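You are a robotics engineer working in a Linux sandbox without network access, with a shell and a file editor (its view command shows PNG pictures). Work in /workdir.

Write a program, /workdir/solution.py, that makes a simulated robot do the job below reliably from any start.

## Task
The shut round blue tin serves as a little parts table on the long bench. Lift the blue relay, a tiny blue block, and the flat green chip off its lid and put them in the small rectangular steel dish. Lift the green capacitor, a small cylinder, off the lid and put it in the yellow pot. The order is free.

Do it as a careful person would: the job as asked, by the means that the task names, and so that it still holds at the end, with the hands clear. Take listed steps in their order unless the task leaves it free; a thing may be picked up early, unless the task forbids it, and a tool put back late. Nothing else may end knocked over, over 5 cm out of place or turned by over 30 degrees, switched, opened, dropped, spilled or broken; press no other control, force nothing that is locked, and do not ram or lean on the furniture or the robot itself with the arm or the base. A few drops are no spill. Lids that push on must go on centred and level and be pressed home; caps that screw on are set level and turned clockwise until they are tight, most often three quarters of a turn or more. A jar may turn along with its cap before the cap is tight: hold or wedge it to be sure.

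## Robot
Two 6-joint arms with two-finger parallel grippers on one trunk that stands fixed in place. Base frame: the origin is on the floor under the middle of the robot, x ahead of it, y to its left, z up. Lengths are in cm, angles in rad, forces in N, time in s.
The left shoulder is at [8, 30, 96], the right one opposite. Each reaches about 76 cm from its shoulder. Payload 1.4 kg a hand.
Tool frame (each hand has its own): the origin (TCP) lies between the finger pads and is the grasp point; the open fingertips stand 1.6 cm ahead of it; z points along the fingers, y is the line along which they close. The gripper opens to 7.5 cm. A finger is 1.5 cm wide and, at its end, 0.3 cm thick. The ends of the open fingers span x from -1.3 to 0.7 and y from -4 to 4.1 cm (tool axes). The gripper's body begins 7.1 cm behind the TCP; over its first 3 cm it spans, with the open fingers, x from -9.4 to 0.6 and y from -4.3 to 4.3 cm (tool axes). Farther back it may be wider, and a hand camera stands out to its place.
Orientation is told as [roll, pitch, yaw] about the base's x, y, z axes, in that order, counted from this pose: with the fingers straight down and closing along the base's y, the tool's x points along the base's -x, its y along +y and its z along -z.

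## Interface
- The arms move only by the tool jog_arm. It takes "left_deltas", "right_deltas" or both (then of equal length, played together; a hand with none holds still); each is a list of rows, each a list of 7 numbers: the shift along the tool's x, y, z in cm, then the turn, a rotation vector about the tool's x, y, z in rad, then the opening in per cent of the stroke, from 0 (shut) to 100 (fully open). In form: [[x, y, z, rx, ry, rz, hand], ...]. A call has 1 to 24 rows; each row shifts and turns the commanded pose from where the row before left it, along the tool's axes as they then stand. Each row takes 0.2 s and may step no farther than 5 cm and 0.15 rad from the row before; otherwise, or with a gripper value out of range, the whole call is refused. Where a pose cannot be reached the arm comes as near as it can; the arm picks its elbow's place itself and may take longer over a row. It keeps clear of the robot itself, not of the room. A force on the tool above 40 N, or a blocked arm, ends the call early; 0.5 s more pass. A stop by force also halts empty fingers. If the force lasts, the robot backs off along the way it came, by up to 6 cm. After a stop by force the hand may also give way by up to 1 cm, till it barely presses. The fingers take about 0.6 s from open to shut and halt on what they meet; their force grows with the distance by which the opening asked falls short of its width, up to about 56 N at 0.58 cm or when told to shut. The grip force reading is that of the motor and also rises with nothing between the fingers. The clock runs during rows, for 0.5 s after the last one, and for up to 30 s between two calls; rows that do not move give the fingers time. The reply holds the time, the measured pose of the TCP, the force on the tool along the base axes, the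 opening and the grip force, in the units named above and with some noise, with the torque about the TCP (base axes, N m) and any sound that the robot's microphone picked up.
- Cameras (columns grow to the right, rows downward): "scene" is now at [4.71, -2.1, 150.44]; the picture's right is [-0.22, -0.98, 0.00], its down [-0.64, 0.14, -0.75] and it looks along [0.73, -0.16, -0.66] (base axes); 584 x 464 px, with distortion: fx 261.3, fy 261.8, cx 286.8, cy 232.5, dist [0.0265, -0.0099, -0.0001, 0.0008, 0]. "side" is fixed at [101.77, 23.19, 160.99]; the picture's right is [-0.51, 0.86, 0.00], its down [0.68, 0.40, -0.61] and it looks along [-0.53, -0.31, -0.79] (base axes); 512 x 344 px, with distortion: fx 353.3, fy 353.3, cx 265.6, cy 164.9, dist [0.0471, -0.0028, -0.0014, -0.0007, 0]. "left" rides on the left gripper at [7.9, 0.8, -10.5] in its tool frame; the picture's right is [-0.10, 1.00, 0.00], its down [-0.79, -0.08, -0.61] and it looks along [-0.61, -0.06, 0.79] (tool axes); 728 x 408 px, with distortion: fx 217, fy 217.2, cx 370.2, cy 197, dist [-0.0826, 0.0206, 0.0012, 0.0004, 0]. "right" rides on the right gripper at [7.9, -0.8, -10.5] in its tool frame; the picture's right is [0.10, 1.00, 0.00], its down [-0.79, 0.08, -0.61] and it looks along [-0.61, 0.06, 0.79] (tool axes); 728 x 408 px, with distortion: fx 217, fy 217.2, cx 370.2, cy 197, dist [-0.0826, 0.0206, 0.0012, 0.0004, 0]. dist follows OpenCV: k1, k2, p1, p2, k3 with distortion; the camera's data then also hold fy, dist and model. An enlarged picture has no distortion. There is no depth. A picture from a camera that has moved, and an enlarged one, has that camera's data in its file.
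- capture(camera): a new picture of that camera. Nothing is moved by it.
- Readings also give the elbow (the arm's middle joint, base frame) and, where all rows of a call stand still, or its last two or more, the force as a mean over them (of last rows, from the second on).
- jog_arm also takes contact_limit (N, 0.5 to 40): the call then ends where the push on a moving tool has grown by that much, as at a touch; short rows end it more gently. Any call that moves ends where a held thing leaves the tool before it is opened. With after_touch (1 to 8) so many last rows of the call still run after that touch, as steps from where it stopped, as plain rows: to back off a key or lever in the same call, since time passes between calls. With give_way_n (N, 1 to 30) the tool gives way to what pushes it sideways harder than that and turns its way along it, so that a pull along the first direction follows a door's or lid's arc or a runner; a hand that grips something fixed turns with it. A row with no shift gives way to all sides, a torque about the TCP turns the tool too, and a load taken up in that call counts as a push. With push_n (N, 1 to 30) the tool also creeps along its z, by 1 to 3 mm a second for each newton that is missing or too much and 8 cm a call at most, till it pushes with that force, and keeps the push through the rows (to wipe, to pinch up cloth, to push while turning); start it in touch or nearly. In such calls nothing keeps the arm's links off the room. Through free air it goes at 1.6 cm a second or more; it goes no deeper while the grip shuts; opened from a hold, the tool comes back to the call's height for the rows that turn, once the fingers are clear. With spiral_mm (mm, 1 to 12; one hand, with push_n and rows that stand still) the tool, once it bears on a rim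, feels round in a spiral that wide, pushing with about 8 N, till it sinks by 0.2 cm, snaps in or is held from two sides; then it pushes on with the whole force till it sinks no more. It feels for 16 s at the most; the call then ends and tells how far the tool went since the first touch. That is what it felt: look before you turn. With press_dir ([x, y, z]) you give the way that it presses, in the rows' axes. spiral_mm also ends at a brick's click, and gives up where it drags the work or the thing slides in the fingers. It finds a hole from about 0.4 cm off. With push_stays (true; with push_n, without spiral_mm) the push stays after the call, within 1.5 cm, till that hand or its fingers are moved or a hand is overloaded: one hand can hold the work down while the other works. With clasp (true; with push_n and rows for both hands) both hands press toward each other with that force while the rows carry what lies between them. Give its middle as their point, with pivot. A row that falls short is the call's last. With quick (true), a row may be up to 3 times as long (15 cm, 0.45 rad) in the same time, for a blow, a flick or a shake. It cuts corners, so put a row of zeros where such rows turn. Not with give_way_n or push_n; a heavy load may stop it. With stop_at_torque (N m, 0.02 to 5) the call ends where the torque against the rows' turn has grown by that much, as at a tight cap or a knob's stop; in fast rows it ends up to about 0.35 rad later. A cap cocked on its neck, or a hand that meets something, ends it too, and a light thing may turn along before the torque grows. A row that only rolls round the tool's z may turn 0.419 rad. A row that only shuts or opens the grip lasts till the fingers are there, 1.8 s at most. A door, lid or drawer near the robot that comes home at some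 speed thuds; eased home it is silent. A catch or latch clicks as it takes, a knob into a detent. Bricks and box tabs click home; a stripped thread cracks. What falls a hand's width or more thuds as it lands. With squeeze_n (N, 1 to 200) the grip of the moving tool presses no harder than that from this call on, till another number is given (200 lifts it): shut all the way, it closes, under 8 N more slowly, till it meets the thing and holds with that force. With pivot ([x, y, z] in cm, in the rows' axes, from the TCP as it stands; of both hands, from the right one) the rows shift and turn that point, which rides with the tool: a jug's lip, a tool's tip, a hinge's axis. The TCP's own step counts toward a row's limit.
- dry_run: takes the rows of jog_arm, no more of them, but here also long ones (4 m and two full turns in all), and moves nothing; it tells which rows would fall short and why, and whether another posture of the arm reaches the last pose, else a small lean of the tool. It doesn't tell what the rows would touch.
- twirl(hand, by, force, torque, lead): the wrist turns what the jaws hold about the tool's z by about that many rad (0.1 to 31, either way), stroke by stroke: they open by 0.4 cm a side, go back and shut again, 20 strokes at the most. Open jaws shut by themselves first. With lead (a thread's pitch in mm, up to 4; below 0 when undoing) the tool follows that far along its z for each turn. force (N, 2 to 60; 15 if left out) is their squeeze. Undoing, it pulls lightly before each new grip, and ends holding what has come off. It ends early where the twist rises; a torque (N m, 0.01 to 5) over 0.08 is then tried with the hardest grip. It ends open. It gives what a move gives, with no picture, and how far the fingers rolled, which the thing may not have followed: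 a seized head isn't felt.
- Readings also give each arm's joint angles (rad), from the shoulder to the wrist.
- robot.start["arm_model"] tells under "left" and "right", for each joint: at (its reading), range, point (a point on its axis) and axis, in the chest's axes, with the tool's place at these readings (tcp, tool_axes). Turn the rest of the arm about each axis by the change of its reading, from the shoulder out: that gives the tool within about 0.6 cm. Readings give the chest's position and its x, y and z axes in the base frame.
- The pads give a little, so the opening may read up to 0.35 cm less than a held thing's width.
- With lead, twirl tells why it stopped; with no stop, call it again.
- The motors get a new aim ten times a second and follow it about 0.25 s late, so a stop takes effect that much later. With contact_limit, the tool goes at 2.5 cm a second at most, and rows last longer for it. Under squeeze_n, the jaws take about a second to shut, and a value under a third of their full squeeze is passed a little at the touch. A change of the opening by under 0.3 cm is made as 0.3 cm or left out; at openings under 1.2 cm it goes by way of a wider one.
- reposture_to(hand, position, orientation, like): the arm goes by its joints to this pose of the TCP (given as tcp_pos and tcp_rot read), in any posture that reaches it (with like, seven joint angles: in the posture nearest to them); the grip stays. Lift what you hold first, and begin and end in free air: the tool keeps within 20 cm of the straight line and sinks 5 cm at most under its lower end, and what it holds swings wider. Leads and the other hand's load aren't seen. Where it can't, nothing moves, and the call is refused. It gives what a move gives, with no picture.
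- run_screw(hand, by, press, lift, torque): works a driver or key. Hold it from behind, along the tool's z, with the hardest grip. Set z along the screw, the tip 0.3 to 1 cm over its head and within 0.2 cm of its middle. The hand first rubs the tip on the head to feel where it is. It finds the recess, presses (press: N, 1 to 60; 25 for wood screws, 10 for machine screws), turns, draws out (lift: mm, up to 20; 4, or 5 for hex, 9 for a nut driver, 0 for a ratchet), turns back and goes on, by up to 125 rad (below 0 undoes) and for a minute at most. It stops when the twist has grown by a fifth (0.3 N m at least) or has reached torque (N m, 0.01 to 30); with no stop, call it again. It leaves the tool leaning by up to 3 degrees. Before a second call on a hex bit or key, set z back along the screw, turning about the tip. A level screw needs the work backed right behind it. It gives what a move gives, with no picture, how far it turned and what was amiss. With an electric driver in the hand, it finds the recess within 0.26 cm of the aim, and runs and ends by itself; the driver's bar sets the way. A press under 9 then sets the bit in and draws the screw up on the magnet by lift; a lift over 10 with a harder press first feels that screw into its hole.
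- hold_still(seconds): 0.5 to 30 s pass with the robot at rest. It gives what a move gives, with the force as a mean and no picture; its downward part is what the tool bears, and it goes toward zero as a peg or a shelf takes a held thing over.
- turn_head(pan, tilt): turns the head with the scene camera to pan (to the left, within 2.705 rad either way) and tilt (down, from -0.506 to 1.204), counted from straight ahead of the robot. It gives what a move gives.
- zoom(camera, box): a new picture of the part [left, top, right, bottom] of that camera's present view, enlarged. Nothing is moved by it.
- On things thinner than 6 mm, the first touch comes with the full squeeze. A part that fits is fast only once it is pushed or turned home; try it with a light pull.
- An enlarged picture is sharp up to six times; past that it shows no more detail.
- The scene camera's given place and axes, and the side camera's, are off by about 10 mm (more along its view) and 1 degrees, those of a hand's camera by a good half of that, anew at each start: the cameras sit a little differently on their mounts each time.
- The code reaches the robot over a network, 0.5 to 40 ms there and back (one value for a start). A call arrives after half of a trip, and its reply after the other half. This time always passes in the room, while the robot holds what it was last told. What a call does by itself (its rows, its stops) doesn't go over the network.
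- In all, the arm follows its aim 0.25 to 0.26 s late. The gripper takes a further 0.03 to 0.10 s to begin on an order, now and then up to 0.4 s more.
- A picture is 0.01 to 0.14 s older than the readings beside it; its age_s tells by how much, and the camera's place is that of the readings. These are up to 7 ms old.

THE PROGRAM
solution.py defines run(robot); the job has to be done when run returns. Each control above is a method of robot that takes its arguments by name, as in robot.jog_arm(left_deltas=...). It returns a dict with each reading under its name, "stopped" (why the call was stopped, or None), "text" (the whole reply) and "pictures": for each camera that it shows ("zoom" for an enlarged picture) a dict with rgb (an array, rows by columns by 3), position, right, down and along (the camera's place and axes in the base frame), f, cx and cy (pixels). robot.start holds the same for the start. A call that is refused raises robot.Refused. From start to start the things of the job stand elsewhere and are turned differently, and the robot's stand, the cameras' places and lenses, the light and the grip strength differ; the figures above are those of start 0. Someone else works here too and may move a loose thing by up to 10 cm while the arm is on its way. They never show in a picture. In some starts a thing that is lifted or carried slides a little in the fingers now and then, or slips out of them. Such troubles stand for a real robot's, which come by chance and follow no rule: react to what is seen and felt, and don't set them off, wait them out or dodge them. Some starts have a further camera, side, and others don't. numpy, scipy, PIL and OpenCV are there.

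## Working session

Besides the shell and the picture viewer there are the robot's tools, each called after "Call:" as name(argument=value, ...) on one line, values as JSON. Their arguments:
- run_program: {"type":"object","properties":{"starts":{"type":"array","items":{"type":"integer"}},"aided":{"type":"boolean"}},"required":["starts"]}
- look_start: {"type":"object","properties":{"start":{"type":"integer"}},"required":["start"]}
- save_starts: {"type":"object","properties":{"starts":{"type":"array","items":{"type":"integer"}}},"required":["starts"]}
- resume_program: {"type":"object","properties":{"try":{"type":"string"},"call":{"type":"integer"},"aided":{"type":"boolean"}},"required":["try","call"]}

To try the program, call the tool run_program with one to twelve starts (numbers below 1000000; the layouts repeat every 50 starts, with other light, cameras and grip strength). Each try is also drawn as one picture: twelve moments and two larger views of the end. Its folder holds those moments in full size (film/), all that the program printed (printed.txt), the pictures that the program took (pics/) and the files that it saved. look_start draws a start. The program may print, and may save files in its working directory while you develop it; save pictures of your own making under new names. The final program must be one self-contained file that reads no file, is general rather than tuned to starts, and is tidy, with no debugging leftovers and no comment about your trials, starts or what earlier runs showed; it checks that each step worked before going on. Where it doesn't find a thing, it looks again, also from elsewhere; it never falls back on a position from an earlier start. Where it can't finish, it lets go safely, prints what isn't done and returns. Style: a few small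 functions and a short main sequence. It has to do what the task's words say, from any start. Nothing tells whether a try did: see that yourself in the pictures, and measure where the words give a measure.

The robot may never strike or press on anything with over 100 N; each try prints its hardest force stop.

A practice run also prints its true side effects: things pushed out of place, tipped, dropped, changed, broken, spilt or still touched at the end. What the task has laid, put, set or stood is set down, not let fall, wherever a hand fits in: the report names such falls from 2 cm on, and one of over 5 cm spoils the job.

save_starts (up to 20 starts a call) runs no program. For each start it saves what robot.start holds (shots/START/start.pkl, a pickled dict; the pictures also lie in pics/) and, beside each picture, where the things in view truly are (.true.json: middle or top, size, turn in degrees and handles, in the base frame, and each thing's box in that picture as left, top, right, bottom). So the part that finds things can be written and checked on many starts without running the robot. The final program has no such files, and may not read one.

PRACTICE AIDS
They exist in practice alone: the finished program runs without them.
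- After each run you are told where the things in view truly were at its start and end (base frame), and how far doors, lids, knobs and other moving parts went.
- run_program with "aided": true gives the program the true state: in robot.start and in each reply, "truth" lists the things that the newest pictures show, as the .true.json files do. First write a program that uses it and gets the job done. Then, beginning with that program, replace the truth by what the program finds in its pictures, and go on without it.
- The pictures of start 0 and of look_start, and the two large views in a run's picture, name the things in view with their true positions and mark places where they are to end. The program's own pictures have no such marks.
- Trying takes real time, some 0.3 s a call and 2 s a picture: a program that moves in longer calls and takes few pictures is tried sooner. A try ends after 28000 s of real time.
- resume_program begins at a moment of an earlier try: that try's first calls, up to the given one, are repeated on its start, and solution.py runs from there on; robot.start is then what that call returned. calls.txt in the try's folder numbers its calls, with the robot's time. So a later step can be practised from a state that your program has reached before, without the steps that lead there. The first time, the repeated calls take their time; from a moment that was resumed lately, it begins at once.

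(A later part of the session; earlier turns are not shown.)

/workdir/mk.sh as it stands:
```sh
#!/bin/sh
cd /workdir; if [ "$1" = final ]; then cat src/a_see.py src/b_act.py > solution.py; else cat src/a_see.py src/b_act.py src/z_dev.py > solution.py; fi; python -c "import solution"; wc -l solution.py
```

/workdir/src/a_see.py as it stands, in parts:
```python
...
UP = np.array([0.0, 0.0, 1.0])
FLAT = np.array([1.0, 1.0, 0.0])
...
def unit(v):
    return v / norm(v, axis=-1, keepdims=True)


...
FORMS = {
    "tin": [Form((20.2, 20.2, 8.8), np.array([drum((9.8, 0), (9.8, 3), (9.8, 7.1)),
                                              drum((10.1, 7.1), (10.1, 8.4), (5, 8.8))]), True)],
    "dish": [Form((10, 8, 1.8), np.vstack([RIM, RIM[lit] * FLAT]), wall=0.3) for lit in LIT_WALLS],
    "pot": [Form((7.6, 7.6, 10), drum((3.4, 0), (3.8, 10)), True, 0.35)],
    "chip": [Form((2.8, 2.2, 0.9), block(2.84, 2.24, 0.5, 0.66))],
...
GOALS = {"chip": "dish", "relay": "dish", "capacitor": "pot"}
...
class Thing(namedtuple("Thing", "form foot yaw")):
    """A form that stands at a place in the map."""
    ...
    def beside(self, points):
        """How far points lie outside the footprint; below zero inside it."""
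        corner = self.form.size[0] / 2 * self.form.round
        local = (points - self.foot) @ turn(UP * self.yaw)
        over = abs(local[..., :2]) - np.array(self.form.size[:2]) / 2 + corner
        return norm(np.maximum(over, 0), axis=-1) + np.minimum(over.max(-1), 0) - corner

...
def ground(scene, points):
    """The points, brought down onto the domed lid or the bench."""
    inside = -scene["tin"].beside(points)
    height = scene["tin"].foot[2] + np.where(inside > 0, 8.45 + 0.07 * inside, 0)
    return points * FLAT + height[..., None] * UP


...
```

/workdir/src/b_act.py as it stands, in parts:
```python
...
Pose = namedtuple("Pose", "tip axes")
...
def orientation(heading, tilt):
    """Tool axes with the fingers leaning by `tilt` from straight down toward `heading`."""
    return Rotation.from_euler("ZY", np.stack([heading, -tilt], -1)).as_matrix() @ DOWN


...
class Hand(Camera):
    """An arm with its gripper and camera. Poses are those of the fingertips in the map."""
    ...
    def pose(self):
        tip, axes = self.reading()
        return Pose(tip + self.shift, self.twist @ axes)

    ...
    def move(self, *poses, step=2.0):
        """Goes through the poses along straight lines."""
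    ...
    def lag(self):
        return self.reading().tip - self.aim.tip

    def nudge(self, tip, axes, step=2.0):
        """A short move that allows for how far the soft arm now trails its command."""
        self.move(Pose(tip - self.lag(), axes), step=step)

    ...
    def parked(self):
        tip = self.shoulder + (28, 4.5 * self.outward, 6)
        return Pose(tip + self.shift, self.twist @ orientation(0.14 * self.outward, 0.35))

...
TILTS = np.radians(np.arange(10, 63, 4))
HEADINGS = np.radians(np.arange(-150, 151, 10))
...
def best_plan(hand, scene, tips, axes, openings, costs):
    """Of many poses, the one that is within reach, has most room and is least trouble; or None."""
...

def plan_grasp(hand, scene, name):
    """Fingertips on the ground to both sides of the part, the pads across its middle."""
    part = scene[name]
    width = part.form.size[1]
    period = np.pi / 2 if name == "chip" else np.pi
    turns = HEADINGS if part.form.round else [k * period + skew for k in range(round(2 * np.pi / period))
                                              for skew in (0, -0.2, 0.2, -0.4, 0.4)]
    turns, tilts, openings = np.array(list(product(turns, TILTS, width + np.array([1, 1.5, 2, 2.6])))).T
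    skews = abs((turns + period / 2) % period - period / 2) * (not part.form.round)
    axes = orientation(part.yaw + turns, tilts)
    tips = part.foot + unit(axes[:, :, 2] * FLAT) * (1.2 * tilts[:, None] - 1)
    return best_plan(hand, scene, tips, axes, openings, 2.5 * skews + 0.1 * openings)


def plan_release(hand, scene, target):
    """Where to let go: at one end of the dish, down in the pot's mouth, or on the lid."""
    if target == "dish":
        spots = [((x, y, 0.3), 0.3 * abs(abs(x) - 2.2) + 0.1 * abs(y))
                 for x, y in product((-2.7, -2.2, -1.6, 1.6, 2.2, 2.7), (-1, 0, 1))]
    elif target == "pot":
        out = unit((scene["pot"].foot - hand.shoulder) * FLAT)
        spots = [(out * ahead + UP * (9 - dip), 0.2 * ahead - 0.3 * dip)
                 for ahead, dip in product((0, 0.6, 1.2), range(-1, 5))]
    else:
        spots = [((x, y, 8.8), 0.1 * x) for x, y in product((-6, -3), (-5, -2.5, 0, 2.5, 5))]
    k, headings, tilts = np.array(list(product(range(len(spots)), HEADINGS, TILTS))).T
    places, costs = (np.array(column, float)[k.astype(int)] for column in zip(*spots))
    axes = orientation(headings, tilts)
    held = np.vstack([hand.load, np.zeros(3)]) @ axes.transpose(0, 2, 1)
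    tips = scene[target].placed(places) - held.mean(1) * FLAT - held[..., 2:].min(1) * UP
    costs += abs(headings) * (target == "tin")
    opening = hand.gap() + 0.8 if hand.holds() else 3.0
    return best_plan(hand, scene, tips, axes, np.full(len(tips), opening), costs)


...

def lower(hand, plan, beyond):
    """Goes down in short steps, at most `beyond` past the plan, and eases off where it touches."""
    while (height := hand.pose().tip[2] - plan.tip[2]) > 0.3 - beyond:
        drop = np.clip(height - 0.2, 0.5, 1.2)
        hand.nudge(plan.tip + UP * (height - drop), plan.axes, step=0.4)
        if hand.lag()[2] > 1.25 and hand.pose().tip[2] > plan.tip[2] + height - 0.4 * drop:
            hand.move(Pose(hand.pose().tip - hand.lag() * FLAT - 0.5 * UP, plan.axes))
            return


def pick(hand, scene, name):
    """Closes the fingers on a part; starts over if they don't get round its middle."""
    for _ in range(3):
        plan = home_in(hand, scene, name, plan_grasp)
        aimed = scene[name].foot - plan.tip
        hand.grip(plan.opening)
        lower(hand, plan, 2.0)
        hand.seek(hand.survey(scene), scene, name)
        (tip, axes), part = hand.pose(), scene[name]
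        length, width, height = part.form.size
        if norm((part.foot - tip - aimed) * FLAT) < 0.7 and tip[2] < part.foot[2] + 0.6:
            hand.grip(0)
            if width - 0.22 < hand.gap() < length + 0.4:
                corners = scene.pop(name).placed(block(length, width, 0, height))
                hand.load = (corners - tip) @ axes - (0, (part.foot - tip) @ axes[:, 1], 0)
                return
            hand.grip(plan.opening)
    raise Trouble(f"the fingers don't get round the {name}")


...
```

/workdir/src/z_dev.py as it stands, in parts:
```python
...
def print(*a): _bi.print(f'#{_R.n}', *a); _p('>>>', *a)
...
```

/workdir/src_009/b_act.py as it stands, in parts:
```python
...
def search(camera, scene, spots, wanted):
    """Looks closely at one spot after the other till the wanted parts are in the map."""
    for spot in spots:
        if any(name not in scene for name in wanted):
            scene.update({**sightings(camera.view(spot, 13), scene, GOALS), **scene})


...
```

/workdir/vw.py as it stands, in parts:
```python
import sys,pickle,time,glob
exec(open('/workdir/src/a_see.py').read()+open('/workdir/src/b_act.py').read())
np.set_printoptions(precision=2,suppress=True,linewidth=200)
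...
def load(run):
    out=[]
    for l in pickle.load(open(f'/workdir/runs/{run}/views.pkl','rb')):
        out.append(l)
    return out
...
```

```bash
cd /workdir && cat > t16.py <<'EOF'
import re,glob,sys,numpy as np
num=lambda s:np.array([float(x) for x in re.findall(r'-?\d+\.?\d*',s)])
R=[]
for r in sorted(glob.glob('runs/01[1-9]_start*')):
    for l in open(r+'/log.txt'):
        m=re.match(r' home_in (\w+) (\w+)',l)
        if m: side,tg=m[1],m[2]
        m=re.search(r'level .* tip \[(.*?)\] lag \[(.*?)\] shift \[(.*?)\]',l)
        if m and 'side' in dir():
            p=num(m[1])-num(m[3]); d=np.hypot(p[0]-8,p[1]-(30 if side=='left' else -30)); R.append((d,num(m[2])[2],tg,r[5:],'hover'))
        m=re.search(r'lower #\d+: (.*) end',l)
        if m:
            a=np.array([[float(x) for x in s.split('/')] for s in m[1].split()])
            for k in range(1,len(a)):
                if a[k-1,0]-a[k,0]>0.5: R.append((d,a[k,1],tg,r[5:],'move'))
for lo in range(35,72,4):
    T=[x for x in R if lo<=x[0]<lo+4]
    if T: print(lo,len(T),np.percentile([x[1] for x in T],[0,50,90,98,100]).round(2),[(x[3][1:3]+'/'+x[3][9:],x[2],x[4]) for x in sorted(T,key=lambda x:-x[1])[:3]])
EOF
python t16.py
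```

```text
35 18 [-0.4  -0.18  0.12  0.17  0.18] [('13/62', 'relay', 'hover'), ('14/64', 'chip', 'hover'), ('11/12', 'relay', 'hover')]
39 167 [-0.83  0.53  0.7   1.12  1.33] [('15/66', 'pot', 'move'), ('15/66', 'pot', 'move'), ('15/66', 'pot', 'move')]
43 376 [-0.87  0.51  0.94  1.2   1.5 ] [('15/107', 'capacitor', 'move'), ('15/107', 'capacitor', 'move'), ('15/107', 'capacitor', 'move')]
47 661 [-0.8   0.55  0.84  1.16  1.6 ] [('15/54', 'capacitor', 'hover'), ('15/114', 'capacitor', 'move'), ('15/114', 'capacitor', 'move')]
51 404 [-1.03  0.7   0.93  1.19  1.74] [('15/107', 'pot', 'move'), ('15/107', 'pot', 'move'), ('15/107', 'pot', 'move')]
55 205 [-0.71  0.78  1.3   1.54  1.86] [('15/53', 'dish', 'move'), ('15/66', 'capacitor', 'move'), ('15/66', 'capacitor', 'move')]
59 77 [-2.29  0.75  1.04  1.22  1.36] [('11/3', 'pot', 'hover'), ('11/3', 'pot', 'hover'), ('12/4', 'dish', 'move')]
63 63 [-1.43  0.82  1.68  2.3   2.32] [('15/54', 'pot', 'hover'), ('15/54', 'pot', 'move'), ('15/54', 'pot', 'move')]
67 35 [-1.44  0.84  1.85  2.12  2.13] [('15/54', 'pot', 'hover'), ('15/105', 'pot', 'move'), ('15/105', 'pot', 'hover')]
```

```bash
cd /workdir && python - <<'EOF'
p='/workdir/src/b_act.py'; s=open(p).read()
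old=s[s.index('def lower('):s.index('def pick(')]
new='''def lower(hand, plan, beyond):
    """Goes down in short steps, at most `beyond` past the plan, and eases off where it touches."""
    stalls = 0
    while (height := hand.pose().tip[2] - plan.tip[2]) > 0.3 - beyond:
        drop = 0.5 if stalls else np.clip(height - 0.2, 0.5, 1.2)
        hand.nudge(plan.tip + UP * (height - drop), plan.axes, step=0.4)
        stalls = stalls + 1 if hand.pose().tip[2] > plan.tip[2] + height - 0.4 * drop else 0
        if stalls > 1 and hand.lag()[2] > 1.25:
            hand.move(Pose(hand.pose().tip - hand.lag() * FLAT - 0.5 * UP, plan.axes))
            return


'''
s=s.replace(old,new); open(p,'w').write(s)
EOF
grep -h "TRUTH" runs/01[1-5]_start*/log.txt | python -c "
import sys,re,numpy as np
for l in sys.stdin:
    m=re.search(r'TRUTH #\d+ (.*?) \[(.*?)\] -> \[(.*?)\] yaw (\S+) tilt (\d+)',l); a,b=(np.array(eval(m[k])) for k in(2,3)); d=np.linalg.norm(a-b)
    if abs(a[2]-b[2])<0.25 and d>2 and a[2]<88.5: print(m[1][:8],a[:2],b[:2],'%.1f'%d,m[4],m[5])
" | sort | head -60
```

```text
bulged c [45.9 -3.9] [54.9 -0.8] 9.5 -165.0 4
bulged c [50.9 -3.9] [48.4  2.2] 6.6 150.0 4
bulged c [50.9 -3.9] [50.4  4.5] 8.4 146.0 4
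bulged c [50.9 -3.9] [59.5 -1.2] 9.0 -167.0 4
memory c [50.   7.8] [53.   7.5] 3.0 177.0 4
memory c [55.   2.8] [52.5  1. ] 3.1 178.0 4
memory c [55.   2.8] [59.8  0.5] 5.3 -178.0 4
memory c [55.   7.8] [52.5  6.1] 3.0 -178.0 4
memory c [55.   7.8] [52.7  5.8] 3.0 178.0 4
memory c [55.   7.8] [59.2  6.6] 4.4 -180.0 4
relay [43.7  4. ] [42.7  1.1] 3.1 -174.0 4
relay [43.7  4. ] [43.6 -0.3] 4.3 -177.0 4
relay [43.7  4. ] [43.6 -1.5] 5.5 -171.0 4
relay [43.7 -1. ] [47.5  4.5] 6.7 180.0 4
relay [48.7  4. ] [48.   1.1] 3.0 -175.0 4
relay [48.7  4. ] [53.5 10. ] 7.7 -174.0 4
relay [48.7  4. ] [56.2 10. ] 9.6 170.0 4
relay [48.7 -1. ] [47.9 -4. ] 3.1 -172.0 4
relay [48.7 -1. ] [48.8 -4. ] 3.0 -179.0 4
relay [48.7 -1. ] [54.   5.5] 8.4 -166.0 4
relay [48.7 -1. ] [54.1  5.5] 8.5 -166.0 4
yellow p [ 64.3 -19.7] [ 68.9 -11.1] 9.8 166.0 0
```

```bash
cd /workdir && cat > t17.py <<'EOF'
exec(open('vw.py').read().split("if __name__")[0])
from multiprocessing import Pool
class R: start=pickle.load(open(sorted(glob.glob('shots/*/start.pkl'))[0],'rb'))
H=[Hand(R,s) for s in('left','right')]
for h in H:
    p=h.parked(); h.reply=dict(h.reply); h.pose=(lambda p=p:p)
OFF={'relay':(-6.3,3),'chip':(0,6.8),'capacitor':(-4.1,-4.9)}
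def job(seed):
    rg=np.random.default_rng(seed); tin=np.array([rg.choice([50,55,55]),rg.choice([1,-4]),78.])
    sc={'tin':Thing(FORMS['tin'][0],tin,0.)}
    sc['dish']=Thing(FORMS['dish'][0],tin+(rg.uniform(-5,13),rg.uniform(18,24),0),rg.uniform(0,3))
    while True:
        sc['pot']=Thing(FORMS['pot'][0],tin+(rg.uniform(-5,19),rg.uniform(-26,-10),0),0.)
        if sc['tin'].beside(sc['pot'].foot)>4.5: break
    name=list(OFF)[seed%3]
    while True:
        d=rg.uniform(-10,10,2); 
        if not 3<norm(d)<10: continue
        t=Thing(FORMS[name][0],ground(sc,tin+(*(OFF[name]+d),0)),rg.uniform(-0.3,0.3))
        if norm((t.foot-tin)*FLAT)<9.5 and t.beside(tin)>1.25: break
    sc[name]=t
    P=[plan_grasp(h,sc,name) for h in H]; ok=[p is not None and plan_release(h,sc,GOALS[name]) is not None for p,h in zip(P,H)]
    return name,any(P),any(ok),(t.foot-tin)[:2],tin[:2],t.beside(tin)-1.2
with Pool(2) as P: res=P.map(job,range(int(sys.argv[1])))
for n in OFF:
    T=[r for r in res if r[0]==n]; print(n,len(T),'no plan',sum(not r[1] for r in T),'no direct',sum(not r[2] for r in T),*[f'{r[3].round(1)}@{r[4]}g{r[5]:.1f}' for r in T if not r[1]][:12])
EOF
time python t17.py 600
```

```text
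relay 200 no plan 8 no direct 9 [-0.9 -2.8]@[50.  1.]g0.9 [ 1.9 -2.3]@[55. -4.]g0.7 [ 0.9 -3. ]@[50. -4.]g1.0 [-1.  -2.6]@[55. -4.]g0.8 [ 0.6 -2.1]@[55. -4.]g0.3 [ 1.5 -2.2]@[55. -4.]g0.4 [ 2.1 -1.8]@[55. -4.]g0.3 [-0.   2.8]@[50. -4.]g0.8
chip 200 no plan 0 no direct 2
capacitor 200 no plan 0 no direct 0
real	1m11.779s
user	2m17.033s
sys	0m3.872s
```

```bash
cd /workdir && python - <<'EOF'
p='/workdir/src/b_act.py'; s=open(p).read()
old=s[s.index('def plan_grasp('):s.index('def plan_release(')]
new='''def plan_grasp(hand, scene, name):
    """Fingertips on the ground to both sides of the part, best with the pads across its width."""
    part = scene[name]
    length, width, _ = part.form.size
    sides = HEADINGS if part.form.round else np.arange(4) * np.pi / 2
    skews = [0] if part.form.round else [0, -0.2, 0.2, -0.4, 0.4]
    side, skew, tilt, spare = np.array(list(product(sides, skews, TILTS, (1, 1.5, 2, 2.6)))).T
    excess = (length - width) * abs(np.sin(side)).round()
    axes = orientation(part.yaw + side + skew, tilt)
    tips = part.foot + unit(axes[:, :, 2] * FLAT) * (1.2 * tilt[:, None] - 1)
    costs = 2.5 * abs(skew) + 0.1 * spare + excess ** 2
    return best_plan(hand, scene, tips, axes, width + excess + spare, costs)


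'''
s=s.replace(old,new); open(p,'w').write(s)
EOF
time python t17.py 600
```

```text
relay 200 no plan 0 no direct 0
chip 200 no plan 0 no direct 1
capacitor 200 no plan 0 no direct 0
real	1m16.078s
user	2m26.718s
sys	0m3.940s
```

```bash
cd /workdir && ./mk.sh && cat > ev2.sh <<'EOF'
#!/bin/sh
# notable events of a batch
for r in runs/$1_start*; do grep -E "!!|>>>|NOT FOUND|MOVED ([3-9]|1[0-9])" $r/log.txt | grep -v "cpu\|All three\|thud\|seek capacitor #[0-9]*:0.00 NOT" | cut -c1-150 | sed "s|^ *|${r#*start}: |"; done
EOF
chmod +x ev2.sh
```

```text
841 solution.py
```

Call:
run_program(starts=[100,101,102,103,104,106,108,109,110,111,112,113], aided=true)

```text
start 100: the program ran to its end; ended at 139 s after 156 calls; force stops 0; side effects: none; picture: runs/016_start100/film.png
truly, at the start (base frame, cm): bulged capacitor middle [50.9, -3.9, 88.2], turned 180.0 degrees; yellow pot middle [67.0, -23.4, 83.0], turned -103.0 degrees; relay middle [48.7, 4.0, 87.8], turned -180.0 degrees; screw dish middle [67.1, 19.5, 78.9], turned -65.0 degrees; memory chip middle [55.0, 7.8, 87.3], turned -180.0 degrees; lid middle [55.0, 1.0, 86.8], turned -180.0 degrees; biscuit tin middle [55.0, 1.0, 82.2], turned -180.0 degrees; power board middle [74.0, -48.0, 81.3], turned -87.0 degrees; timing board middle [63.0, -66.0, 80.6], turned -85.0 degrees
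truly, at the end (base frame, cm): bulged capacitor middle [67.2, -22.0, 79.2], turned 97.0 degrees; yellow pot middle [67.3, -23.6, 83.0], turned -103.0 degrees; relay middle [66.7, 22.0, 79.3], turned -155.0 degrees; screw dish middle [67.4, 19.5, 78.9], turned -66.0 degrees; memory chip middle [68.4, 18.0, 78.7], turned 180.0 degrees; lid middle [55.0, 1.0, 86.8], turned 180.0 degrees
#156 All three parts are in place.
#156 cpu 10 s

start 101: the program ran to its end; ended at 138 s after 157 calls; force stops 0; side effects: none; picture: runs/016_start101/film.png
truly, at the start (base frame, cm): bulged capacitor middle [50.9, -3.9, 88.2], turned 180.0 degrees; yellow pot middle [63.9, -16.5, 83.0], turned 38.0 degrees; relay middle [48.7, 4.0, 87.8], turned -180.0 degrees; screw dish middle [64.6, 24.6, 78.9], turned -84.0 degrees; memory chip middle [55.0, 7.8, 87.3], turned -180.0 degrees; lid middle [55.0, 1.0, 86.8], turned -180.0 degrees; biscuit tin middle [55.0, 1.0, 82.2], turned -180.0 degrees; power board middle [74.0, -48.0, 81.3], turned -87.0 degrees; timing board middle [63.0, -66.0, 80.6], turned -85.0 degrees
truly, at the end (base frame, cm): bulged capacitor middle [63.4, -15.4, 79.2], turned -168.0 degrees; yellow pot middle [63.8, -16.4, 83.0], turned 38.0 degrees; relay middle [64.6, 26.8, 79.3], turned -170.0 degrees; screw dish middle [65.0, 24.6, 78.9], turned -84.0 degrees; memory chip middle [65.4, 23.1, 78.7], turned -178.0 degrees; lid middle [55.0, 1.0, 86.8], turned 180.0 degrees
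#157 All three parts are in place.
#157 cpu 12 s

start 102: the program ran to its end; ended at 133 s after 152 calls; force stops 0; side effects: none; picture: runs/016_start102/film.png
truly, at the start (base frame, cm): bulged capacitor middle [45.9, -8.9, 88.2], turned 180.0 degrees; yellow pot middle [68.2, -23.1, 83.0], turned -30.0 degrees; relay middle [43.7, -1.0, 87.8], turned -180.0 degrees; screw dish middle [48.4, 14.0, 78.9], turned 159.0 degrees; memory chip middle [50.0, 2.8, 87.3], turned -180.0 degrees; lid middle [50.0, -4.0, 86.8], turned -180.0 degrees; biscuit tin middle [50.0, -4.0, 82.2], turned -180.0 degrees; power board middle [69.0, -53.0, 81.3], turned -87.0 degrees
truly, at the end (base frame, cm): bulged capacitor middle [69.7, -21.8, 79.8], turned -161.0 degrees; yellow pot middle [68.7, -23.0, 83.0], turned -29.0 degrees; relay middle [50.5, 14.1, 79.3], turned -179.0 degrees; screw dish middle [48.5, 14.0, 78.9], turned 159.0 degrees; memory chip middle [47.2, 14.6, 78.7], turned 178.0 degrees; lid middle [50.0, -4.0, 86.8], turned -180.0 degrees; biscuit tin middle [50.0, -4.0, 82.2], turned -180.0 degrees
#152 All three parts are in place.
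#152 cpu 13 s

start 103: the program ran to its end; ended at 135 s after 147 calls; force stops 0; side effects: none; picture: runs/016_start103/film.png
truly, at the start (base frame, cm): bulged capacitor middle [50.9, -8.9, 88.2], turned 180.0 degrees; yellow pot middle [71.9, -25.1, 83.0], turned -152.0 degrees; relay middle [48.7, -1.0, 87.8], turned -180.0 degrees; screw dish middle [61.6, 20.3, 78.9], turned 23.0 degrees; memory chip middle [55.0, 2.8, 87.3], turned -180.0 degrees; lid middle [55.0, -4.0, 86.8], turned -180.0 degrees; biscuit tin middle [55.0, -4.0, 82.2], turned -180.0 degrees; power board middle [74.0, -53.0, 81.3], turned -87.0 degrees
truly, at the end (base frame, cm): bulged capacitor middle [71.6, -26.1, 79.2], turned -130.0 degrees; yellow pot middle [71.9, -25.1, 83.0], turned -152.0 degrees; relay middle [63.2, 21.3, 79.3], turned -165.0 degrees; screw dish middle [61.9, 20.3, 78.9], turned 23.0 degrees; memory chip middle [59.8, 19.6, 78.7], turned -164.0 degrees; lid middle [55.0, -4.0, 86.8], turned 180.0 degrees; biscuit tin middle [55.0, -4.0, 82.2], turned -180.0 degrees
#147 All three parts are in place.
#147 cpu 11 s

start 104: the program ran to its end; ended at 144 s after 151 calls; force stops 0; side effects: none; picture: runs/016_start104/film.png
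truly, at the start (base frame, cm): bulged capacitor middle [50.9, -8.9, 88.2], turned 180.0 degrees; yellow pot middle [74.3, -22.7, 83.0], turned -107.0 degrees; relay middle [48.7, -1.0, 87.8], turned -180.0 degrees; screw dish middle [68.3, 19.4, 78.9], turned 90.0 degrees; memory chip middle [55.0, 2.8, 87.3], turned -180.0 degrees; lid middle [55.0, -4.0, 86.8], turned -180.0 degrees; biscuit tin middle [55.0, -4.0, 82.2], turned -180.0 degrees; power board middle [74.0, -53.0, 81.3], turned -87.0 degrees
truly, at the end (base frame, cm): bulged capacitor middle [74.6, -21.7, 79.2], turned -154.0 degrees; yellow pot middle [74.3, -22.7, 83.0], turned -106.0 degrees; relay middle [69.2, 21.7, 79.3], turned -172.0 degrees; screw dish middle [68.7, 19.4, 78.9], turned 89.0 degrees; memory chip middle [68.6, 17.8, 78.7], turned 169.0 degrees; lid middle [55.1, -4.0, 86.8], turned 180.0 degrees; biscuit tin middle [55.1, -4.0, 82.2], turned 180.0 degrees
#151 All three parts are in place.
#151 cpu 9 s

start 106: the program ran to its end; ended at 137 s after 152 calls; force stops 0; side effects: none; picture: runs/016_start106/film.png
truly, at the start (base frame, cm): bulged capacitor middle [50.9, -8.9, 88.2], turned 180.0 degrees; yellow pot middle [71.1, -21.3, 83.0], turned 140.0 degrees; relay middle [48.7, -1.0, 87.8], turned -180.0 degrees; screw dish middle [63.1, 20.2, 78.9], turned -27.0 degrees; memory chip middle [55.0, 2.8, 87.3], turned -180.0 degrees; lid middle [55.0, -4.0, 86.8], turned -180.0 degrees; biscuit tin middle [55.0, -4.0, 82.2], turned -180.0 degrees; power board middle [74.0, -53.0, 81.3], turned -87.0 degrees
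truly, at the end (base frame, cm): bulged capacitor middle [70.9, -21.0, 79.2], turned -124.0 degrees; yellow pot middle [71.1, -21.1, 83.0], turned 141.0 degrees; relay middle [65.4, 19.4, 79.3], turned 162.0 degrees; screw dish middle [63.5, 20.2, 78.9], turned -27.0 degrees; memory chip middle [62.3, 20.9, 78.7], turned 180.0 degrees; lid middle [55.1, -4.0, 86.8], turned 180.0 degrees; biscuit tin middle [55.1, -4.0, 82.2], turned 180.0 degrees
#152 All three parts are in place.
#152 cpu 11 s

start 108: the program ran to its end; ended at 138 s after 152 calls; force stops 0; side effects: none; picture: runs/016_start108/film.png
truly, at the start (base frame, cm): bulged capacitor middle [50.9, -8.9, 88.2], turned 180.0 degrees; yellow pot middle [71.5, -24.2, 83.0], turned -139.0 degrees; relay middle [48.7, -1.0, 87.8], turned -180.0 degrees; screw dish middle [55.8, 12.4, 78.9], turned 89.0 degrees; memory chip middle [55.0, 2.8, 87.3], turned -180.0 degrees; lid middle [55.0, -4.0, 86.8], turned -180.0 degrees; biscuit tin middle [55.0, -4.0, 82.2], turned -180.0 degrees; power board middle [74.0, -53.0, 81.3], turned -87.0 degrees
truly, at the end (base frame, cm): bulged capacitor middle [71.7, -23.4, 79.2], turned 173.0 degrees; yellow pot middle [71.5, -24.0, 83.0], turned -140.0 degrees; relay middle [55.7, 10.3, 79.3], turned 169.0 degrees; screw dish middle [56.1, 12.3, 78.9], turned 88.0 degrees; memory chip middle [56.5, 13.9, 78.7], turned 178.0 degrees; lid middle [55.0, -4.0, 86.8], turned 180.0 degrees; biscuit tin middle [55.0, -4.0, 82.2], turned 180.0 degrees
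#152 All three parts are in place.
#152 cpu 11 s

start 109: the program ran to its end; ended at 130 s after 142 calls; force stops 0; side effects: none; picture: runs/016_start109/film.png
truly, at the start (base frame, cm): bulged capacitor middle [50.9, -3.9, 88.2], turned 180.0 degrees; yellow pot middle [55.3, -24.5, 83.0], turned 1.0 degrees; relay middle [48.7, 4.0, 87.8], turned -180.0 degrees; screw dish middle [49.5, 23.9, 78.9], turned 153.0 degrees; memory chip middle [55.0, 7.8, 87.3], turned -180.0 degrees; lid middle [55.0, 1.0, 86.8], turned -180.0 degrees; biscuit tin middle [55.0, 1.0, 82.2], turned -180.0 degrees; power board middle [74.0, -48.0, 81.3], turned -87.0 degrees; timing board middle [63.0, -66.0, 80.6], turned -85.0 degrees
truly, at the end (base frame, cm): bulged capacitor middle [55.5, -25.0, 79.2], turned -70.0 degrees; yellow pot middle [55.6, -24.5, 83.0], turned 1.0 degrees; relay middle [51.6, 23.1, 79.3], turned 153.0 degrees; screw dish middle [49.9, 23.8, 78.9], turned 153.0 degrees; memory chip middle [48.6, 24.5, 78.7], turned 176.0 degrees; lid middle [55.0, 1.0, 86.8], turned 180.0 degrees
#142 All three parts are in place.
#142 cpu 12 s

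start 110: the program ran to its end; ended at 141 s after 157 calls; force stops 0; side effects: none; picture: runs/016_start110/film.png
truly, at the start (base frame, cm): bulged capacitor middle [45.9, -8.9, 88.2], turned 180.0 degrees; yellow pot middle [60.8, -21.8, 83.0], turned 59.0 degrees; relay middle [43.7, -1.0, 87.8], turned -180.0 degrees; screw dish middle [46.1, 17.5, 78.9], turned -112.0 degrees; memory chip middle [50.0, 2.8, 87.3], turned -180.0 degrees; lid middle [50.0, -4.0, 86.8], turned -180.0 degrees; biscuit tin middle [50.0, -4.0, 82.2], turned -180.0 degrees; power board middle [69.0, -53.0, 81.3], turned -87.0 degrees
truly, at the end (base frame, cm): bulged capacitor middle [62.3, -22.9, 79.8], turned -149.0 degrees; yellow pot middle [61.0, -21.8, 83.0], turned 59.0 degrees; relay middle [45.3, 15.4, 79.3], turned 158.0 degrees; screw dish middle [46.2, 17.5, 78.9], turned -112.0 degrees; memory chip middle [47.3, 19.0, 78.7], turned 177.0 degrees; lid middle [50.0, -4.0, 86.8], turned 180.0 degrees; biscuit tin middle [50.0, -4.0, 82.2], turned -180.0 degrees
#157 All three parts are in place.
#157 cpu 13 s

start 111: the program ran to its end; ended at 138 s after 151 calls; force stops 0; side effects: none; picture: runs/016_start111/film.png
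truly, at the start (base frame, cm): bulged capacitor middle [50.9, -8.9, 88.2], turned 180.0 degrees; yellow pot middle [66.3, -20.5, 83.0], turned -159.0 degrees; relay middle [48.7, -1.0, 87.8], turned -180.0 degrees; screw dish middle [53.4, 12.8, 78.9], turned -22.0 degrees; memory chip middle [55.0, 2.8, 87.3], turned -180.0 degrees; lid middle [55.0, -4.0, 86.8], turned -180.0 degrees; biscuit tin middle [55.0, -4.0, 82.2], turned -180.0 degrees; power board middle [74.0, -53.0, 81.3], turned -87.0 degrees
truly, at the end (base frame, cm): bulged capacitor middle [66.5, -21.1, 79.2], turned -152.0 degrees; yellow pot middle [66.8, -20.5, 83.0], turned -158.0 degrees; relay middle [55.7, 11.8, 79.3], turned 168.0 degrees; screw dish middle [53.7, 12.7, 78.9], turned -22.0 degrees; memory chip middle [52.5, 13.4, 78.7], turned 176.0 degrees; lid middle [55.1, -4.0, 86.8], turned -180.0 degrees; biscuit tin middle [55.1, -4.0, 82.2], turned -180.0 degrees
#151 All three parts are in place.
#151 cpu 12 s

start 112: the program ran to its end; ended at 133 s after 148 calls; force stops 0; side effects: none; picture: runs/016_start112/film.png
truly, at the start (base frame, cm): bulged capacitor middle [40.9, -3.9, 88.2], turned 180.0 degrees; yellow pot middle [62.5, -14.0, 83.0], turned -44.0 degrees; relay middle [38.7, 4.0, 87.8], turned -180.0 degrees; screw dish middle [40.2, 24.3, 78.9], turned -110.0 degrees; memory chip middle [45.0, 7.8, 87.3], turned -180.0 degrees; lid middle [45.0, 1.0, 86.8], turned -180.0 degrees; biscuit tin middle [45.0, 1.0, 82.2], turned -180.0 degrees; power board middle [64.0, -48.0, 81.3], turned -87.0 degrees; timing board middle [53.0, -66.0, 80.6], turned -85.0 degrees; television chassis middle [62.0, -66.0, 81.5], turned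 -90.0 degrees
truly, at the end (base frame, cm): bulged capacitor middle [62.5, -14.7, 79.2], turned -177.0 degrees; yellow pot middle [62.9, -13.9, 83.0], turned -43.0 degrees; relay middle [39.4, 22.4, 79.3], turned 162.0 degrees; screw dish middle [40.2, 24.4, 78.9], turned -110.0 degrees; memory chip middle [41.2, 25.8, 78.7], turned -178.0 degrees; lid middle [45.0, 1.0, 86.8], turned 180.0 degrees; power board middle [64.0, -48.0, 81.3], turned -87.0 degrees; biscuit tin middle [45.0, 1.0, 82.2], turned -180.0 degrees; timing board middle [53.0, -66.0, 80.6], turned -85.0 degrees
#148 All three parts are in place.
#148 cpu 12 s

start 113: the program ran to its end; ended at 141 s after 152 calls; force stops 0; side effects: none; picture: runs/016_start113/film.png
truly, at the start (base frame, cm): bulged capacitor middle [50.9, -3.9, 88.2], turned 180.0 degrees; yellow pot middle [52.4, -24.7, 83.0], turned 112.0 degrees; relay middle [48.7, 4.0, 87.8], turned -180.0 degrees; screw dish middle [55.7, 24.6, 78.9], turned -63.0 degrees; memory chip middle [55.0, 7.8, 87.3], turned -180.0 degrees; lid middle [55.0, 1.0, 86.8], turned -180.0 degrees; biscuit tin middle [55.0, 1.0, 82.2], turned -180.0 degrees; power board middle [74.0, -48.0, 81.3], turned -87.0 degrees; timing board middle [63.0, -66.0, 80.6], turned -85.0 degrees
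truly, at the end (base frame, cm): bulged capacitor middle [51.5, -25.3, 79.2], turned 89.0 degrees; yellow pot middle [52.5, -24.7, 83.0], turned 112.0 degrees; relay middle [54.4, 26.8, 79.3], turned 112.0 degrees; screw dish middle [55.8, 24.6, 78.9], turned -63.0 degrees; memory chip middle [57.1, 23.1, 78.7], turned -180.0 degrees; lid middle [55.1, 1.0, 86.8], turned 180.0 degrees
#152 All three parts are in place.
#152 cpu 13 s
```

```bash
cd /workdir && ./ev2.sh 016
```

```text
100: seek capacitor #155:0.00 #156:0.28 NOT FOUND
101: seek capacitor #116:0.79 #117:0.54 #118:0.90 foot [59.57 -3.31 86.32] dz 0.14 yaw -0 h 2.8 MOVED 8.6
101: seek capacitor #156:0.00 #157:0.38 NOT FOUND
102: seek relay #24:0.90 foot [44.86 -3.86 85.79] dz -0.05 yaw -3 h 1.95 MOVED 3.2
102: seek capacitor #151:0.00 #152:0.44 NOT FOUND
103: seek capacitor #146:0.00 #147:0.40 NOT FOUND
104: seek capacitor #104:0.00 #105:0.33 NOT FOUND
104: seek capacitor #150:0.00 #151:0.31 NOT FOUND
106: seek capacitor #151:0.00 #152:0.31 NOT FOUND
108: seek capacitor #151:0.00 #152:0.35 NOT FOUND
109: seek relay #19:0.93 foot [48.84 -0.62 85.76] dz -0.11 yaw -0 h 1.95 MOVED 4.1
109: seek capacitor #141:0.00 #142:0.39 NOT FOUND
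110: seek relay #63:0.86 #64:0.87 #65:0.83 #66:0.85 #67:0.87 foot [43.18 -4.57 86.35] dz -0.03 yaw 3 h 1.95 MOVED 4.4
110: seek relay  NOT FOUND
110: seek capacitor #156:0.00 #157:0.40 NOT FOUND
111: seek capacitor #150:0.00 #151:0.39 NOT FOUND
112: seek relay #23:0.94 foot [40.01  0.54 86.67] dz -0.08 yaw 1 h 1.95 MOVED 3.8
112: seek capacitor #147:0.00 #148:0.41 NOT FOUND
113: seek chip #91:0.43 NOT FOUND
113: seek capacitor #151:0.00 #152:0.36 NOT FOUND
```

```bash
cd /workdir && ls && cat mk.sh && wc -l src/*.py && cat src/a_see.py
```

```text
ana1.py
ana2.py
base.py
collect.py
crop.py
ev.py
ev2.sh
geo.py
kin.py
mk.sh
mkdrop.py
mont.py
multi.py
pics
runs
shots
show.py
solution.py
src
src_009
src_014
start0
survey.py
t1.py
t10.py
t11.py
t12.py
t13.py
t14.py
t15.py
t16.py
t17.py
t2.py
t3.py
t4.py
t5.py
t6.py
t7.py
t8.py
t9.py
trk.py
v
vl.py
vr.py
vw.py
#!/bin/sh
cd /workdir; if [ "$1" = final ]; then cat src/a_see.py src/b_act.py > solution.py; else cat src/a_see.py src/b_act.py src/z_dev.py > solution.py; fi; python -c "import solution"; wc -l solution.py
  280 src/a_see.py
  465 src/b_act.py
   96 src/z_dev.py
   29 src/z_drop.py
  870 total
"""Moves the relay and the chip from the tin's lid to the dish, and the capacitor to the pot.

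The head camera makes a map of the bench. A hand finds its own place in that map from the tin's
outline, and homes in on its target with its own camera. Lengths are in cm, angles in rad.
"""
from collections import namedtuple
from itertools import product

import cv2
import numpy as np
from numpy.linalg import norm
from scipy.spatial.transform import Rotation

UP = np.array([0.0, 0.0, 1.0])
FLAT = np.array([1.0, 1.0, 0.0])
DOWN = np.diag([-1.0, 1.0, -1.0])       # tool axes with the fingers straight down
TIP = np.array([0.6, 0.0, 1.6])         # between the fingertips' leading corners, in tool axes


class Trouble(Exception):
    """A step did not work."""


def unit(v):
    return v / norm(v, axis=-1, keepdims=True)


def turn(vector):
    return Rotation.from_rotvec(vector).as_matrix()


def block(length, width, low, high):
    return np.array(list(product((-length / 2, length / 2), (-width / 2, width / 2), (low, high))))


def drum(*profile):
    angles = np.linspace(0, 2 * np.pi, 60, endpoint=False)
    return np.array([(r * np.cos(a), r * np.sin(a), z) for r, z in profile for a in angles])


# ---------------------------------------------------------------- the things

# One way in which a thing can rest: its size, and the points that span its coloured outline.
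Form = namedtuple("Form", "size points round wall", defaults=(False, 0))
CAN = drum((0.76, 0), (0.76, 2.55), (0.6, 2.7))
RIM = block(10, 8, 1.75, 1.8)
# The dish's outer walls show only where they mirror something light: none, one or all of them.
LIT_WALLS = [[], *(RIM[:, :2] > 0).T, *(RIM[:, :2] < 0).T, range(8)]
FORMS = {
    "tin": [Form((20.2, 20.2, 8.8), np.array([drum((9.8, 0), (9.8, 3), (9.8, 7.1)),
                                              drum((10.1, 7.1), (10.1, 8.4), (5, 8.8))]), True)],
    "dish": [Form((10, 8, 1.8), np.vstack([RIM, RIM[lit] * FLAT]), wall=0.3) for lit in LIT_WALLS],
    "pot": [Form((7.6, 7.6, 10), drum((3.4, 0), (3.8, 10)), True, 0.35)],
    "chip": [Form((2.8, 2.2, 0.9), block(2.84, 2.24, 0.5, 0.66))],
    "relay": [Form(size, block(*size[:2], 0, size[2]))
              for size in ((2.7, 1.55, 1.95), (2.7, 1.95, 1.55), (1.95, 1.55, 2.7))],
    "capacitor": [Form((1.5, 1.5, 2.8), CAN, True),
                  Form((2.7, 1.5, 1.5), CAN[:, ::-1] + (-1.35, 0, 0.74))],
}
KNOB = Form((2.4, 2.4, 10.5), None, True)
VESSELS = ("tin", "dish", "pot")
GOALS = {"chip": "dish", "relay": "dish", "capacitor": "pot"}
# The share of its outline that a picture has to bear out, and the share that ends a search.
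GOOD_FIT = {"tin": 0.6, "dish": 0.72, "pot": 0.65, "chip": 0.62, "relay": 0.6, "capacitor": 0.62}
SURE_FIT = 0.8
STEEP = 0.3     # sine of the flattest line of sight that still tells where a thing is


class Thing(namedtuple("Thing", "form foot yaw")):
    """A form that stands at a place in the map."""

    def placed(self, points):
        return self.foot + points @ turn(UP * self.yaw).T

    def beside(self, points):
        """How far points lie outside the footprint; below zero inside it."""
        corner = self.form.size[0] / 2 * self.form.round
        local = (points - self.foot) @ turn(UP * self.yaw)
        over = abs(local[..., :2]) - np.array(self.form.size[:2]) / 2 + corner
        return norm(np.maximum(over, 0), axis=-1) + np.minimum(over.max(-1), 0) - corner

    def distance(self, points):
        side, wall = self.beside(points), self.form.wall
        if wall:
            side = abs(side + wall / 2) - wall / 2
        return np.maximum(side, points[..., 2] - self.foot[2] - self.form.size[2])


def ground(scene, points):
    """The points, brought down onto the domed lid or the bench."""
    inside = -scene["tin"].beside(points)
    height = scene["tin"].foot[2] + np.where(inside > 0, 8.45 + 0.07 * inside, 0)
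    return points * FLAT + height[..., None] * UP


# ---------------------------------------------------------------- seeing

class View:
    """An undistorted picture, with its camera's place in the map."""

    def __init__(self, picture):
        self.rgb = cv2.GaussianBlur(picture["rgb"].astype(np.float32), (0, 0), 0.8)
        self.eye = np.array(picture["position"], float)
        self.axes = np.column_stack([picture["right"], picture["down"], picture["along"]])
        self.f, self.middle = picture["f"], np.array([picture["cx"], picture["cy"]])
        self.hidden = np.zeros(self.rgb.shape[:2], np.uint8)
        self.doubt = 0.3        # how far the camera's height above the ground may be off

    def project(self, points):
        local = (points - self.eye) @ self.axes
        pixels = self.middle + self.f * local[..., :2] / np.maximum(local[..., 2:], 0.5)
        return pixels.astype(np.float32)

    def ray(self, pixel):
        return self.axes @ np.append((pixel - self.middle) / self.f, 1)

    def sample(self, image, grid):
        return cv2.remap(image, self.project(grid), None, cv2.INTER_LINEAR, borderValue=np.nan)

    def cover(self, mask, points):
        corners = cv2.convexHull(self.project(points.reshape(-1, 3)))
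        return cv2.fillConvexPoly(mask, corners.astype(np.int32), 1)

    def share_inside(self, image, points):
        """The share of a body's silhouette, as far as it is in sight, that the image marks."""
        inside = image[self.cover(np.zeros_like(self.hidden), points) > 0]
        return (inside > 0.1).sum() / max(np.isfinite(inside).sum(), 1)

    def outline(self, points, count=100):
        """Spots spread over the silhouette of one or more convex bodies, and outward normals."""
        if points.ndim == 3:
            spots, normals = np.hstack([self.outline(body, count) for body in points])
            hulls = [cv2.convexHull(self.project(body)) for body in points]
            outer = [all(cv2.pointPolygonTest(hull, pixel, True) < 0.5 for hull in hulls)
                     for pixel in self.project(spots).tolist()]
            return spots[outer], normals[outer]
        ring = points[cv2.convexHull(self.project(points), returnPoints=False)[:, 0]]
        edges = np.roll(ring, -1, axis=0) - ring
        ends = np.append(0, np.cumsum(norm(edges, axis=1)))
        where = np.interp((np.arange(count) + 0.5) / count * ends[-1], ends, np.arange(len(ends)))
        k = where.astype(int)
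        spots = ring[k] + edges[k] * (where - k)[:, None]
        return spots, unit(np.cross(edges[k], spots - self.eye))


def opened(mask, size=3):
    return cv2.morphologyEx(np.uint8(mask), cv2.MORPH_OPEN, np.ones((size, size)))


def blobs(mask):
    found = cv2.findContours(mask.astype(np.uint8), cv2.RETR_EXTERNAL, cv2.CHAIN_APPROX_NONE)[0]
    return sorted(found, key=cv2.contourArea, reverse=True)


def green_part(view, name, print_size):
    """The flat chip, which is lit from above, or the capacitor with its golden top, filled in."""
    r, g, b = view.rgb.transpose(2, 0, 1)
    green = opened((g > 1.15 * b) & (g > 1.3 * r + 5) | (g > 0.75 * b) & (g > 1.7 * r + 8))
    if name == "chip":
        green &= cv2.GaussianBlur(green * np.sign(r - 0.08 * g - 5), (0, 0), len(print_size)) > 0
    else:
        gold = opened((r > 1.3 * b) & (g > 1.15 * b) & (b > 0.38 * g))
        green |= gold & cv2.dilate(green, print_size, iterations=5)
    image = np.zeros_like(r)
    for blob in blobs(cv2.morphologyEx(green, cv2.MORPH_CLOSE, np.ones((3, 3)))):
        cv2.fillConvexPoly(image, cv2.convexHull(blob), 1)
    return image


def likeness(view, name, near, backdrop=0.38):
    """An image that steps down, by about one or more, at the edge of the named thing."""
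    r, g, b = view.rgb.transpose(2, 0, 1)
    blueness = (b - r) / (b + r + 8)
    print_size = np.ones((2 * int(0.22 * view.f / norm(near - view.eye)) + 3,) * 2)
    if name == "tin":
        image = np.clip((b - r - 15) / 40, 0, 1.5)
    elif name == "pot":
        image = np.float32((np.minimum(r, g) - b > 40) & (b < 0.45 * g))
    elif name == "dish":
        image = 2.5 * np.log(view.rgb.min(2) + 10)
    elif name == "relay":
        image = (np.minimum(blueness, 3 * (b - g) / (b + g + 8)) * (b > 30) - backdrop).clip(0) / 0.11
    else:
        image = green_part(view, name, print_size) * ((b < 1.4 * g) | (blueness < 0.27))
    image = cv2.morphologyEx(image, cv2.MORPH_CLOSE, print_size)
    return np.where(view.hidden, np.nan, cv2.GaussianBlur(image, (0, 0), 0.7)).astype(np.float32)


def edge_offsets(view, image, spots, normals, reach, grain):
    """How far along its normal each spot lies from an edge; which have one; which are in sight."""
    offsets = grain * np.arange(-reach - 1, reach + 1.1, 0.5)
    profile = view.sample(image, spots[:, None] + offsets[:, None] * normals[:, None])
    step, offsets = profile[:, :-4] - profile[:, 4:], offsets[2:-2]
    in_sight = np.isfinite(step[:, 2 * reach])
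    step = np.nan_to_num(step).clip(0)
    best = np.argmax(np.tanh(2 * step) * np.exp(-(offsets / reach / grain) ** 2 / 2), axis=1)
    peak = step ** 2 * (abs(offsets - offsets[best, None]) < 2.1 * grain)
    return peak @ offsets / (peak.sum(1) + 1e-9), in_sight & (peak.max(1) > 0.2), in_sight


def fit(view, image, points, pivot, spread, reach, least=0.4):
    """Shifts and turns a body about a pivot, within about `spread`, onto the image's edges.

    Gives the shift, the turn and the share of its outline that the edges bear out. Of the
    outline, what is in sight counts, but no less than the share `least`.
    """
    cloud = points.reshape(-1, 3)
    grain = max(0.09 if np.ptp(cloud[:, 0]) < 5 else 0.13, 1.2 * norm(cloud.mean(0) - view.eye) / view.f)
    stiffness, change = np.diag((3 * grain / np.array(spread)) ** 2), np.zeros(6)
    for width in np.ceil(np.geomspace(max(reach / grain, 3), 3, 7)).astype(int):
        centre = pivot + change[:3]
        spots, normals = view.outline(centre + (points - pivot) @ turn(change[3:]).T)
        miss, found, in_sight = edge_offsets(view, image, spots, normals, width, grain)
        slopes, update = np.hstack([normals, np.cross(spots - centre, normals)]), np.zeros(6)
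        for _ in range(3):
            weighted = slopes.T * found / (1 + ((miss - slopes @ update) / grain / width * 3) ** 2)
            update = np.linalg.solve(weighted @ slopes + stiffness,
                                     weighted @ miss - stiffness @ change)
        change += update
    agree = found * np.exp(-((miss - slopes @ update) / grain) ** 2 / 2)
    score = agree.sum() / max(in_sight.sum(), least * len(spots))
    return change[:3], change[3:], score - 0.01 * norm(change / spread) ** 2


def find_tin(view):
    """The tin, anywhere in the picture, or None."""
    form, tries = FORMS["tin"][0], [(GOOD_FIT["tin"], None)]
    image = likeness(view, "tin", view.eye + 80 * view.axes[:, 2])
    for blob in blobs(image > 0.8)[:4]:
        left, top, width, height = cv2.boundingRect(blob)
        ray = view.ray(np.array([left + width / 2, top + height / 2]))
        foot = view.eye + ray * view.f * form.size[0] / width - UP * form.size[2] / 2
        if norm(foot - view.eye) < 130:
            shift, _, score = fit(view, image, foot + form.points, foot, [8] * 3 + [0.005] * 3, 3)
            tries.append((score, Thing(form, foot + shift, 0.0)))
    return max(tries, key=lambda t: t[0])[1]


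def clues(view, scene, name, near):
    """The likeness of a thing on the bench, and the places where a blob of its size stands out."""
    tin, size = scene["tin"], FORMS[name][0].size
    on_lid = tin.beside(near) < 0
    image = likeness(view, name, near, 0.38 if on_lid else 0.15)
    if name == "relay":     # the tin's shaded wall is as deep a blue
        wall = view.cover(np.zeros_like(view.hidden), tin.placed(drum((10.1, -0.3), (10.4, 8.4))))
        image[wall > on_lid * view.cover(np.zeros_like(wall), tin.placed(drum((9.9, 8.5))))] = np.nan
    steps = np.arange(-45, 45, size[1] / 4)
    grid = ground(scene, tin.foot + np.dstack(np.meshgrid(steps, steps, [0])))
    seen = view.sample(image, grid + UP * size[2] / 2)
    valid = np.isfinite(seen)
    inner, outer = (cv2.GaussianBlur(np.nan_to_num(seen), (0, 0), s)
                    / (cv2.GaussianBlur(valid * 1.0, (0, 0), s) + 1e-3) for s in (1.5, 5))
    rays = unit(grid + UP * size[2] / 2 - view.eye)
    valid &= rays[..., 2] < -STEEP
    if name in GOALS:
        over_lid = view.eye + rays * (tin.foot[2] + 7.5 - view.eye[2]) / rays[..., 2:]
        valid &= (tin.beside(grid) < 0) | (tin.beside(over_lid) > 0)
        valid &= np.min([scene[k].beside(grid) for k in VESSELS], axis=0) < 14
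    peak = (inner - outer) * valid
    tops = (peak == cv2.dilate(peak, np.ones((5, 5)))) & (peak > 0.12)
    return image, list(grid[tops][np.argsort(-peak[tops])[:4]])


def find(view, scene, name, spot):
    """How well the named thing fits the picture at or round a spot, and where it rests."""
    (image, feet), width = clues(view, scene, name, spot), FORMS[name][0].size[1]
    best = (0, None)
    for rank, form in enumerate(FORMS[name]):
        spread = [width, width, view.doubt, 0.05, 0.05, 0.001 if form.round else 0.5]
        for foot, yaw in product([spot, *feet], [0] if form.round else np.arange(0, 3, np.pi / 6)):
            shift, twist, score = fit(view, image, Thing(form, foot, yaw).placed(form.points), foot,
                                      spread, 0.45 * width, 0.5 if name == "pot" else 0.75)
            thing = Thing(form, foot + shift, yaw + twist[2])
            if score > best[0] and abs(ground(scene, thing.foot) - foot)[2] < 1:
                if name in GOALS:
                    score *= min(1, view.share_inside(image, thing.placed(form.points)) / 0.9) ** 2
                best = max(best, (score - 0.08 * (rank > 0), thing), key=lambda t: t[0])
        if best[0] > SURE_FIT:
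            break
    return best
```

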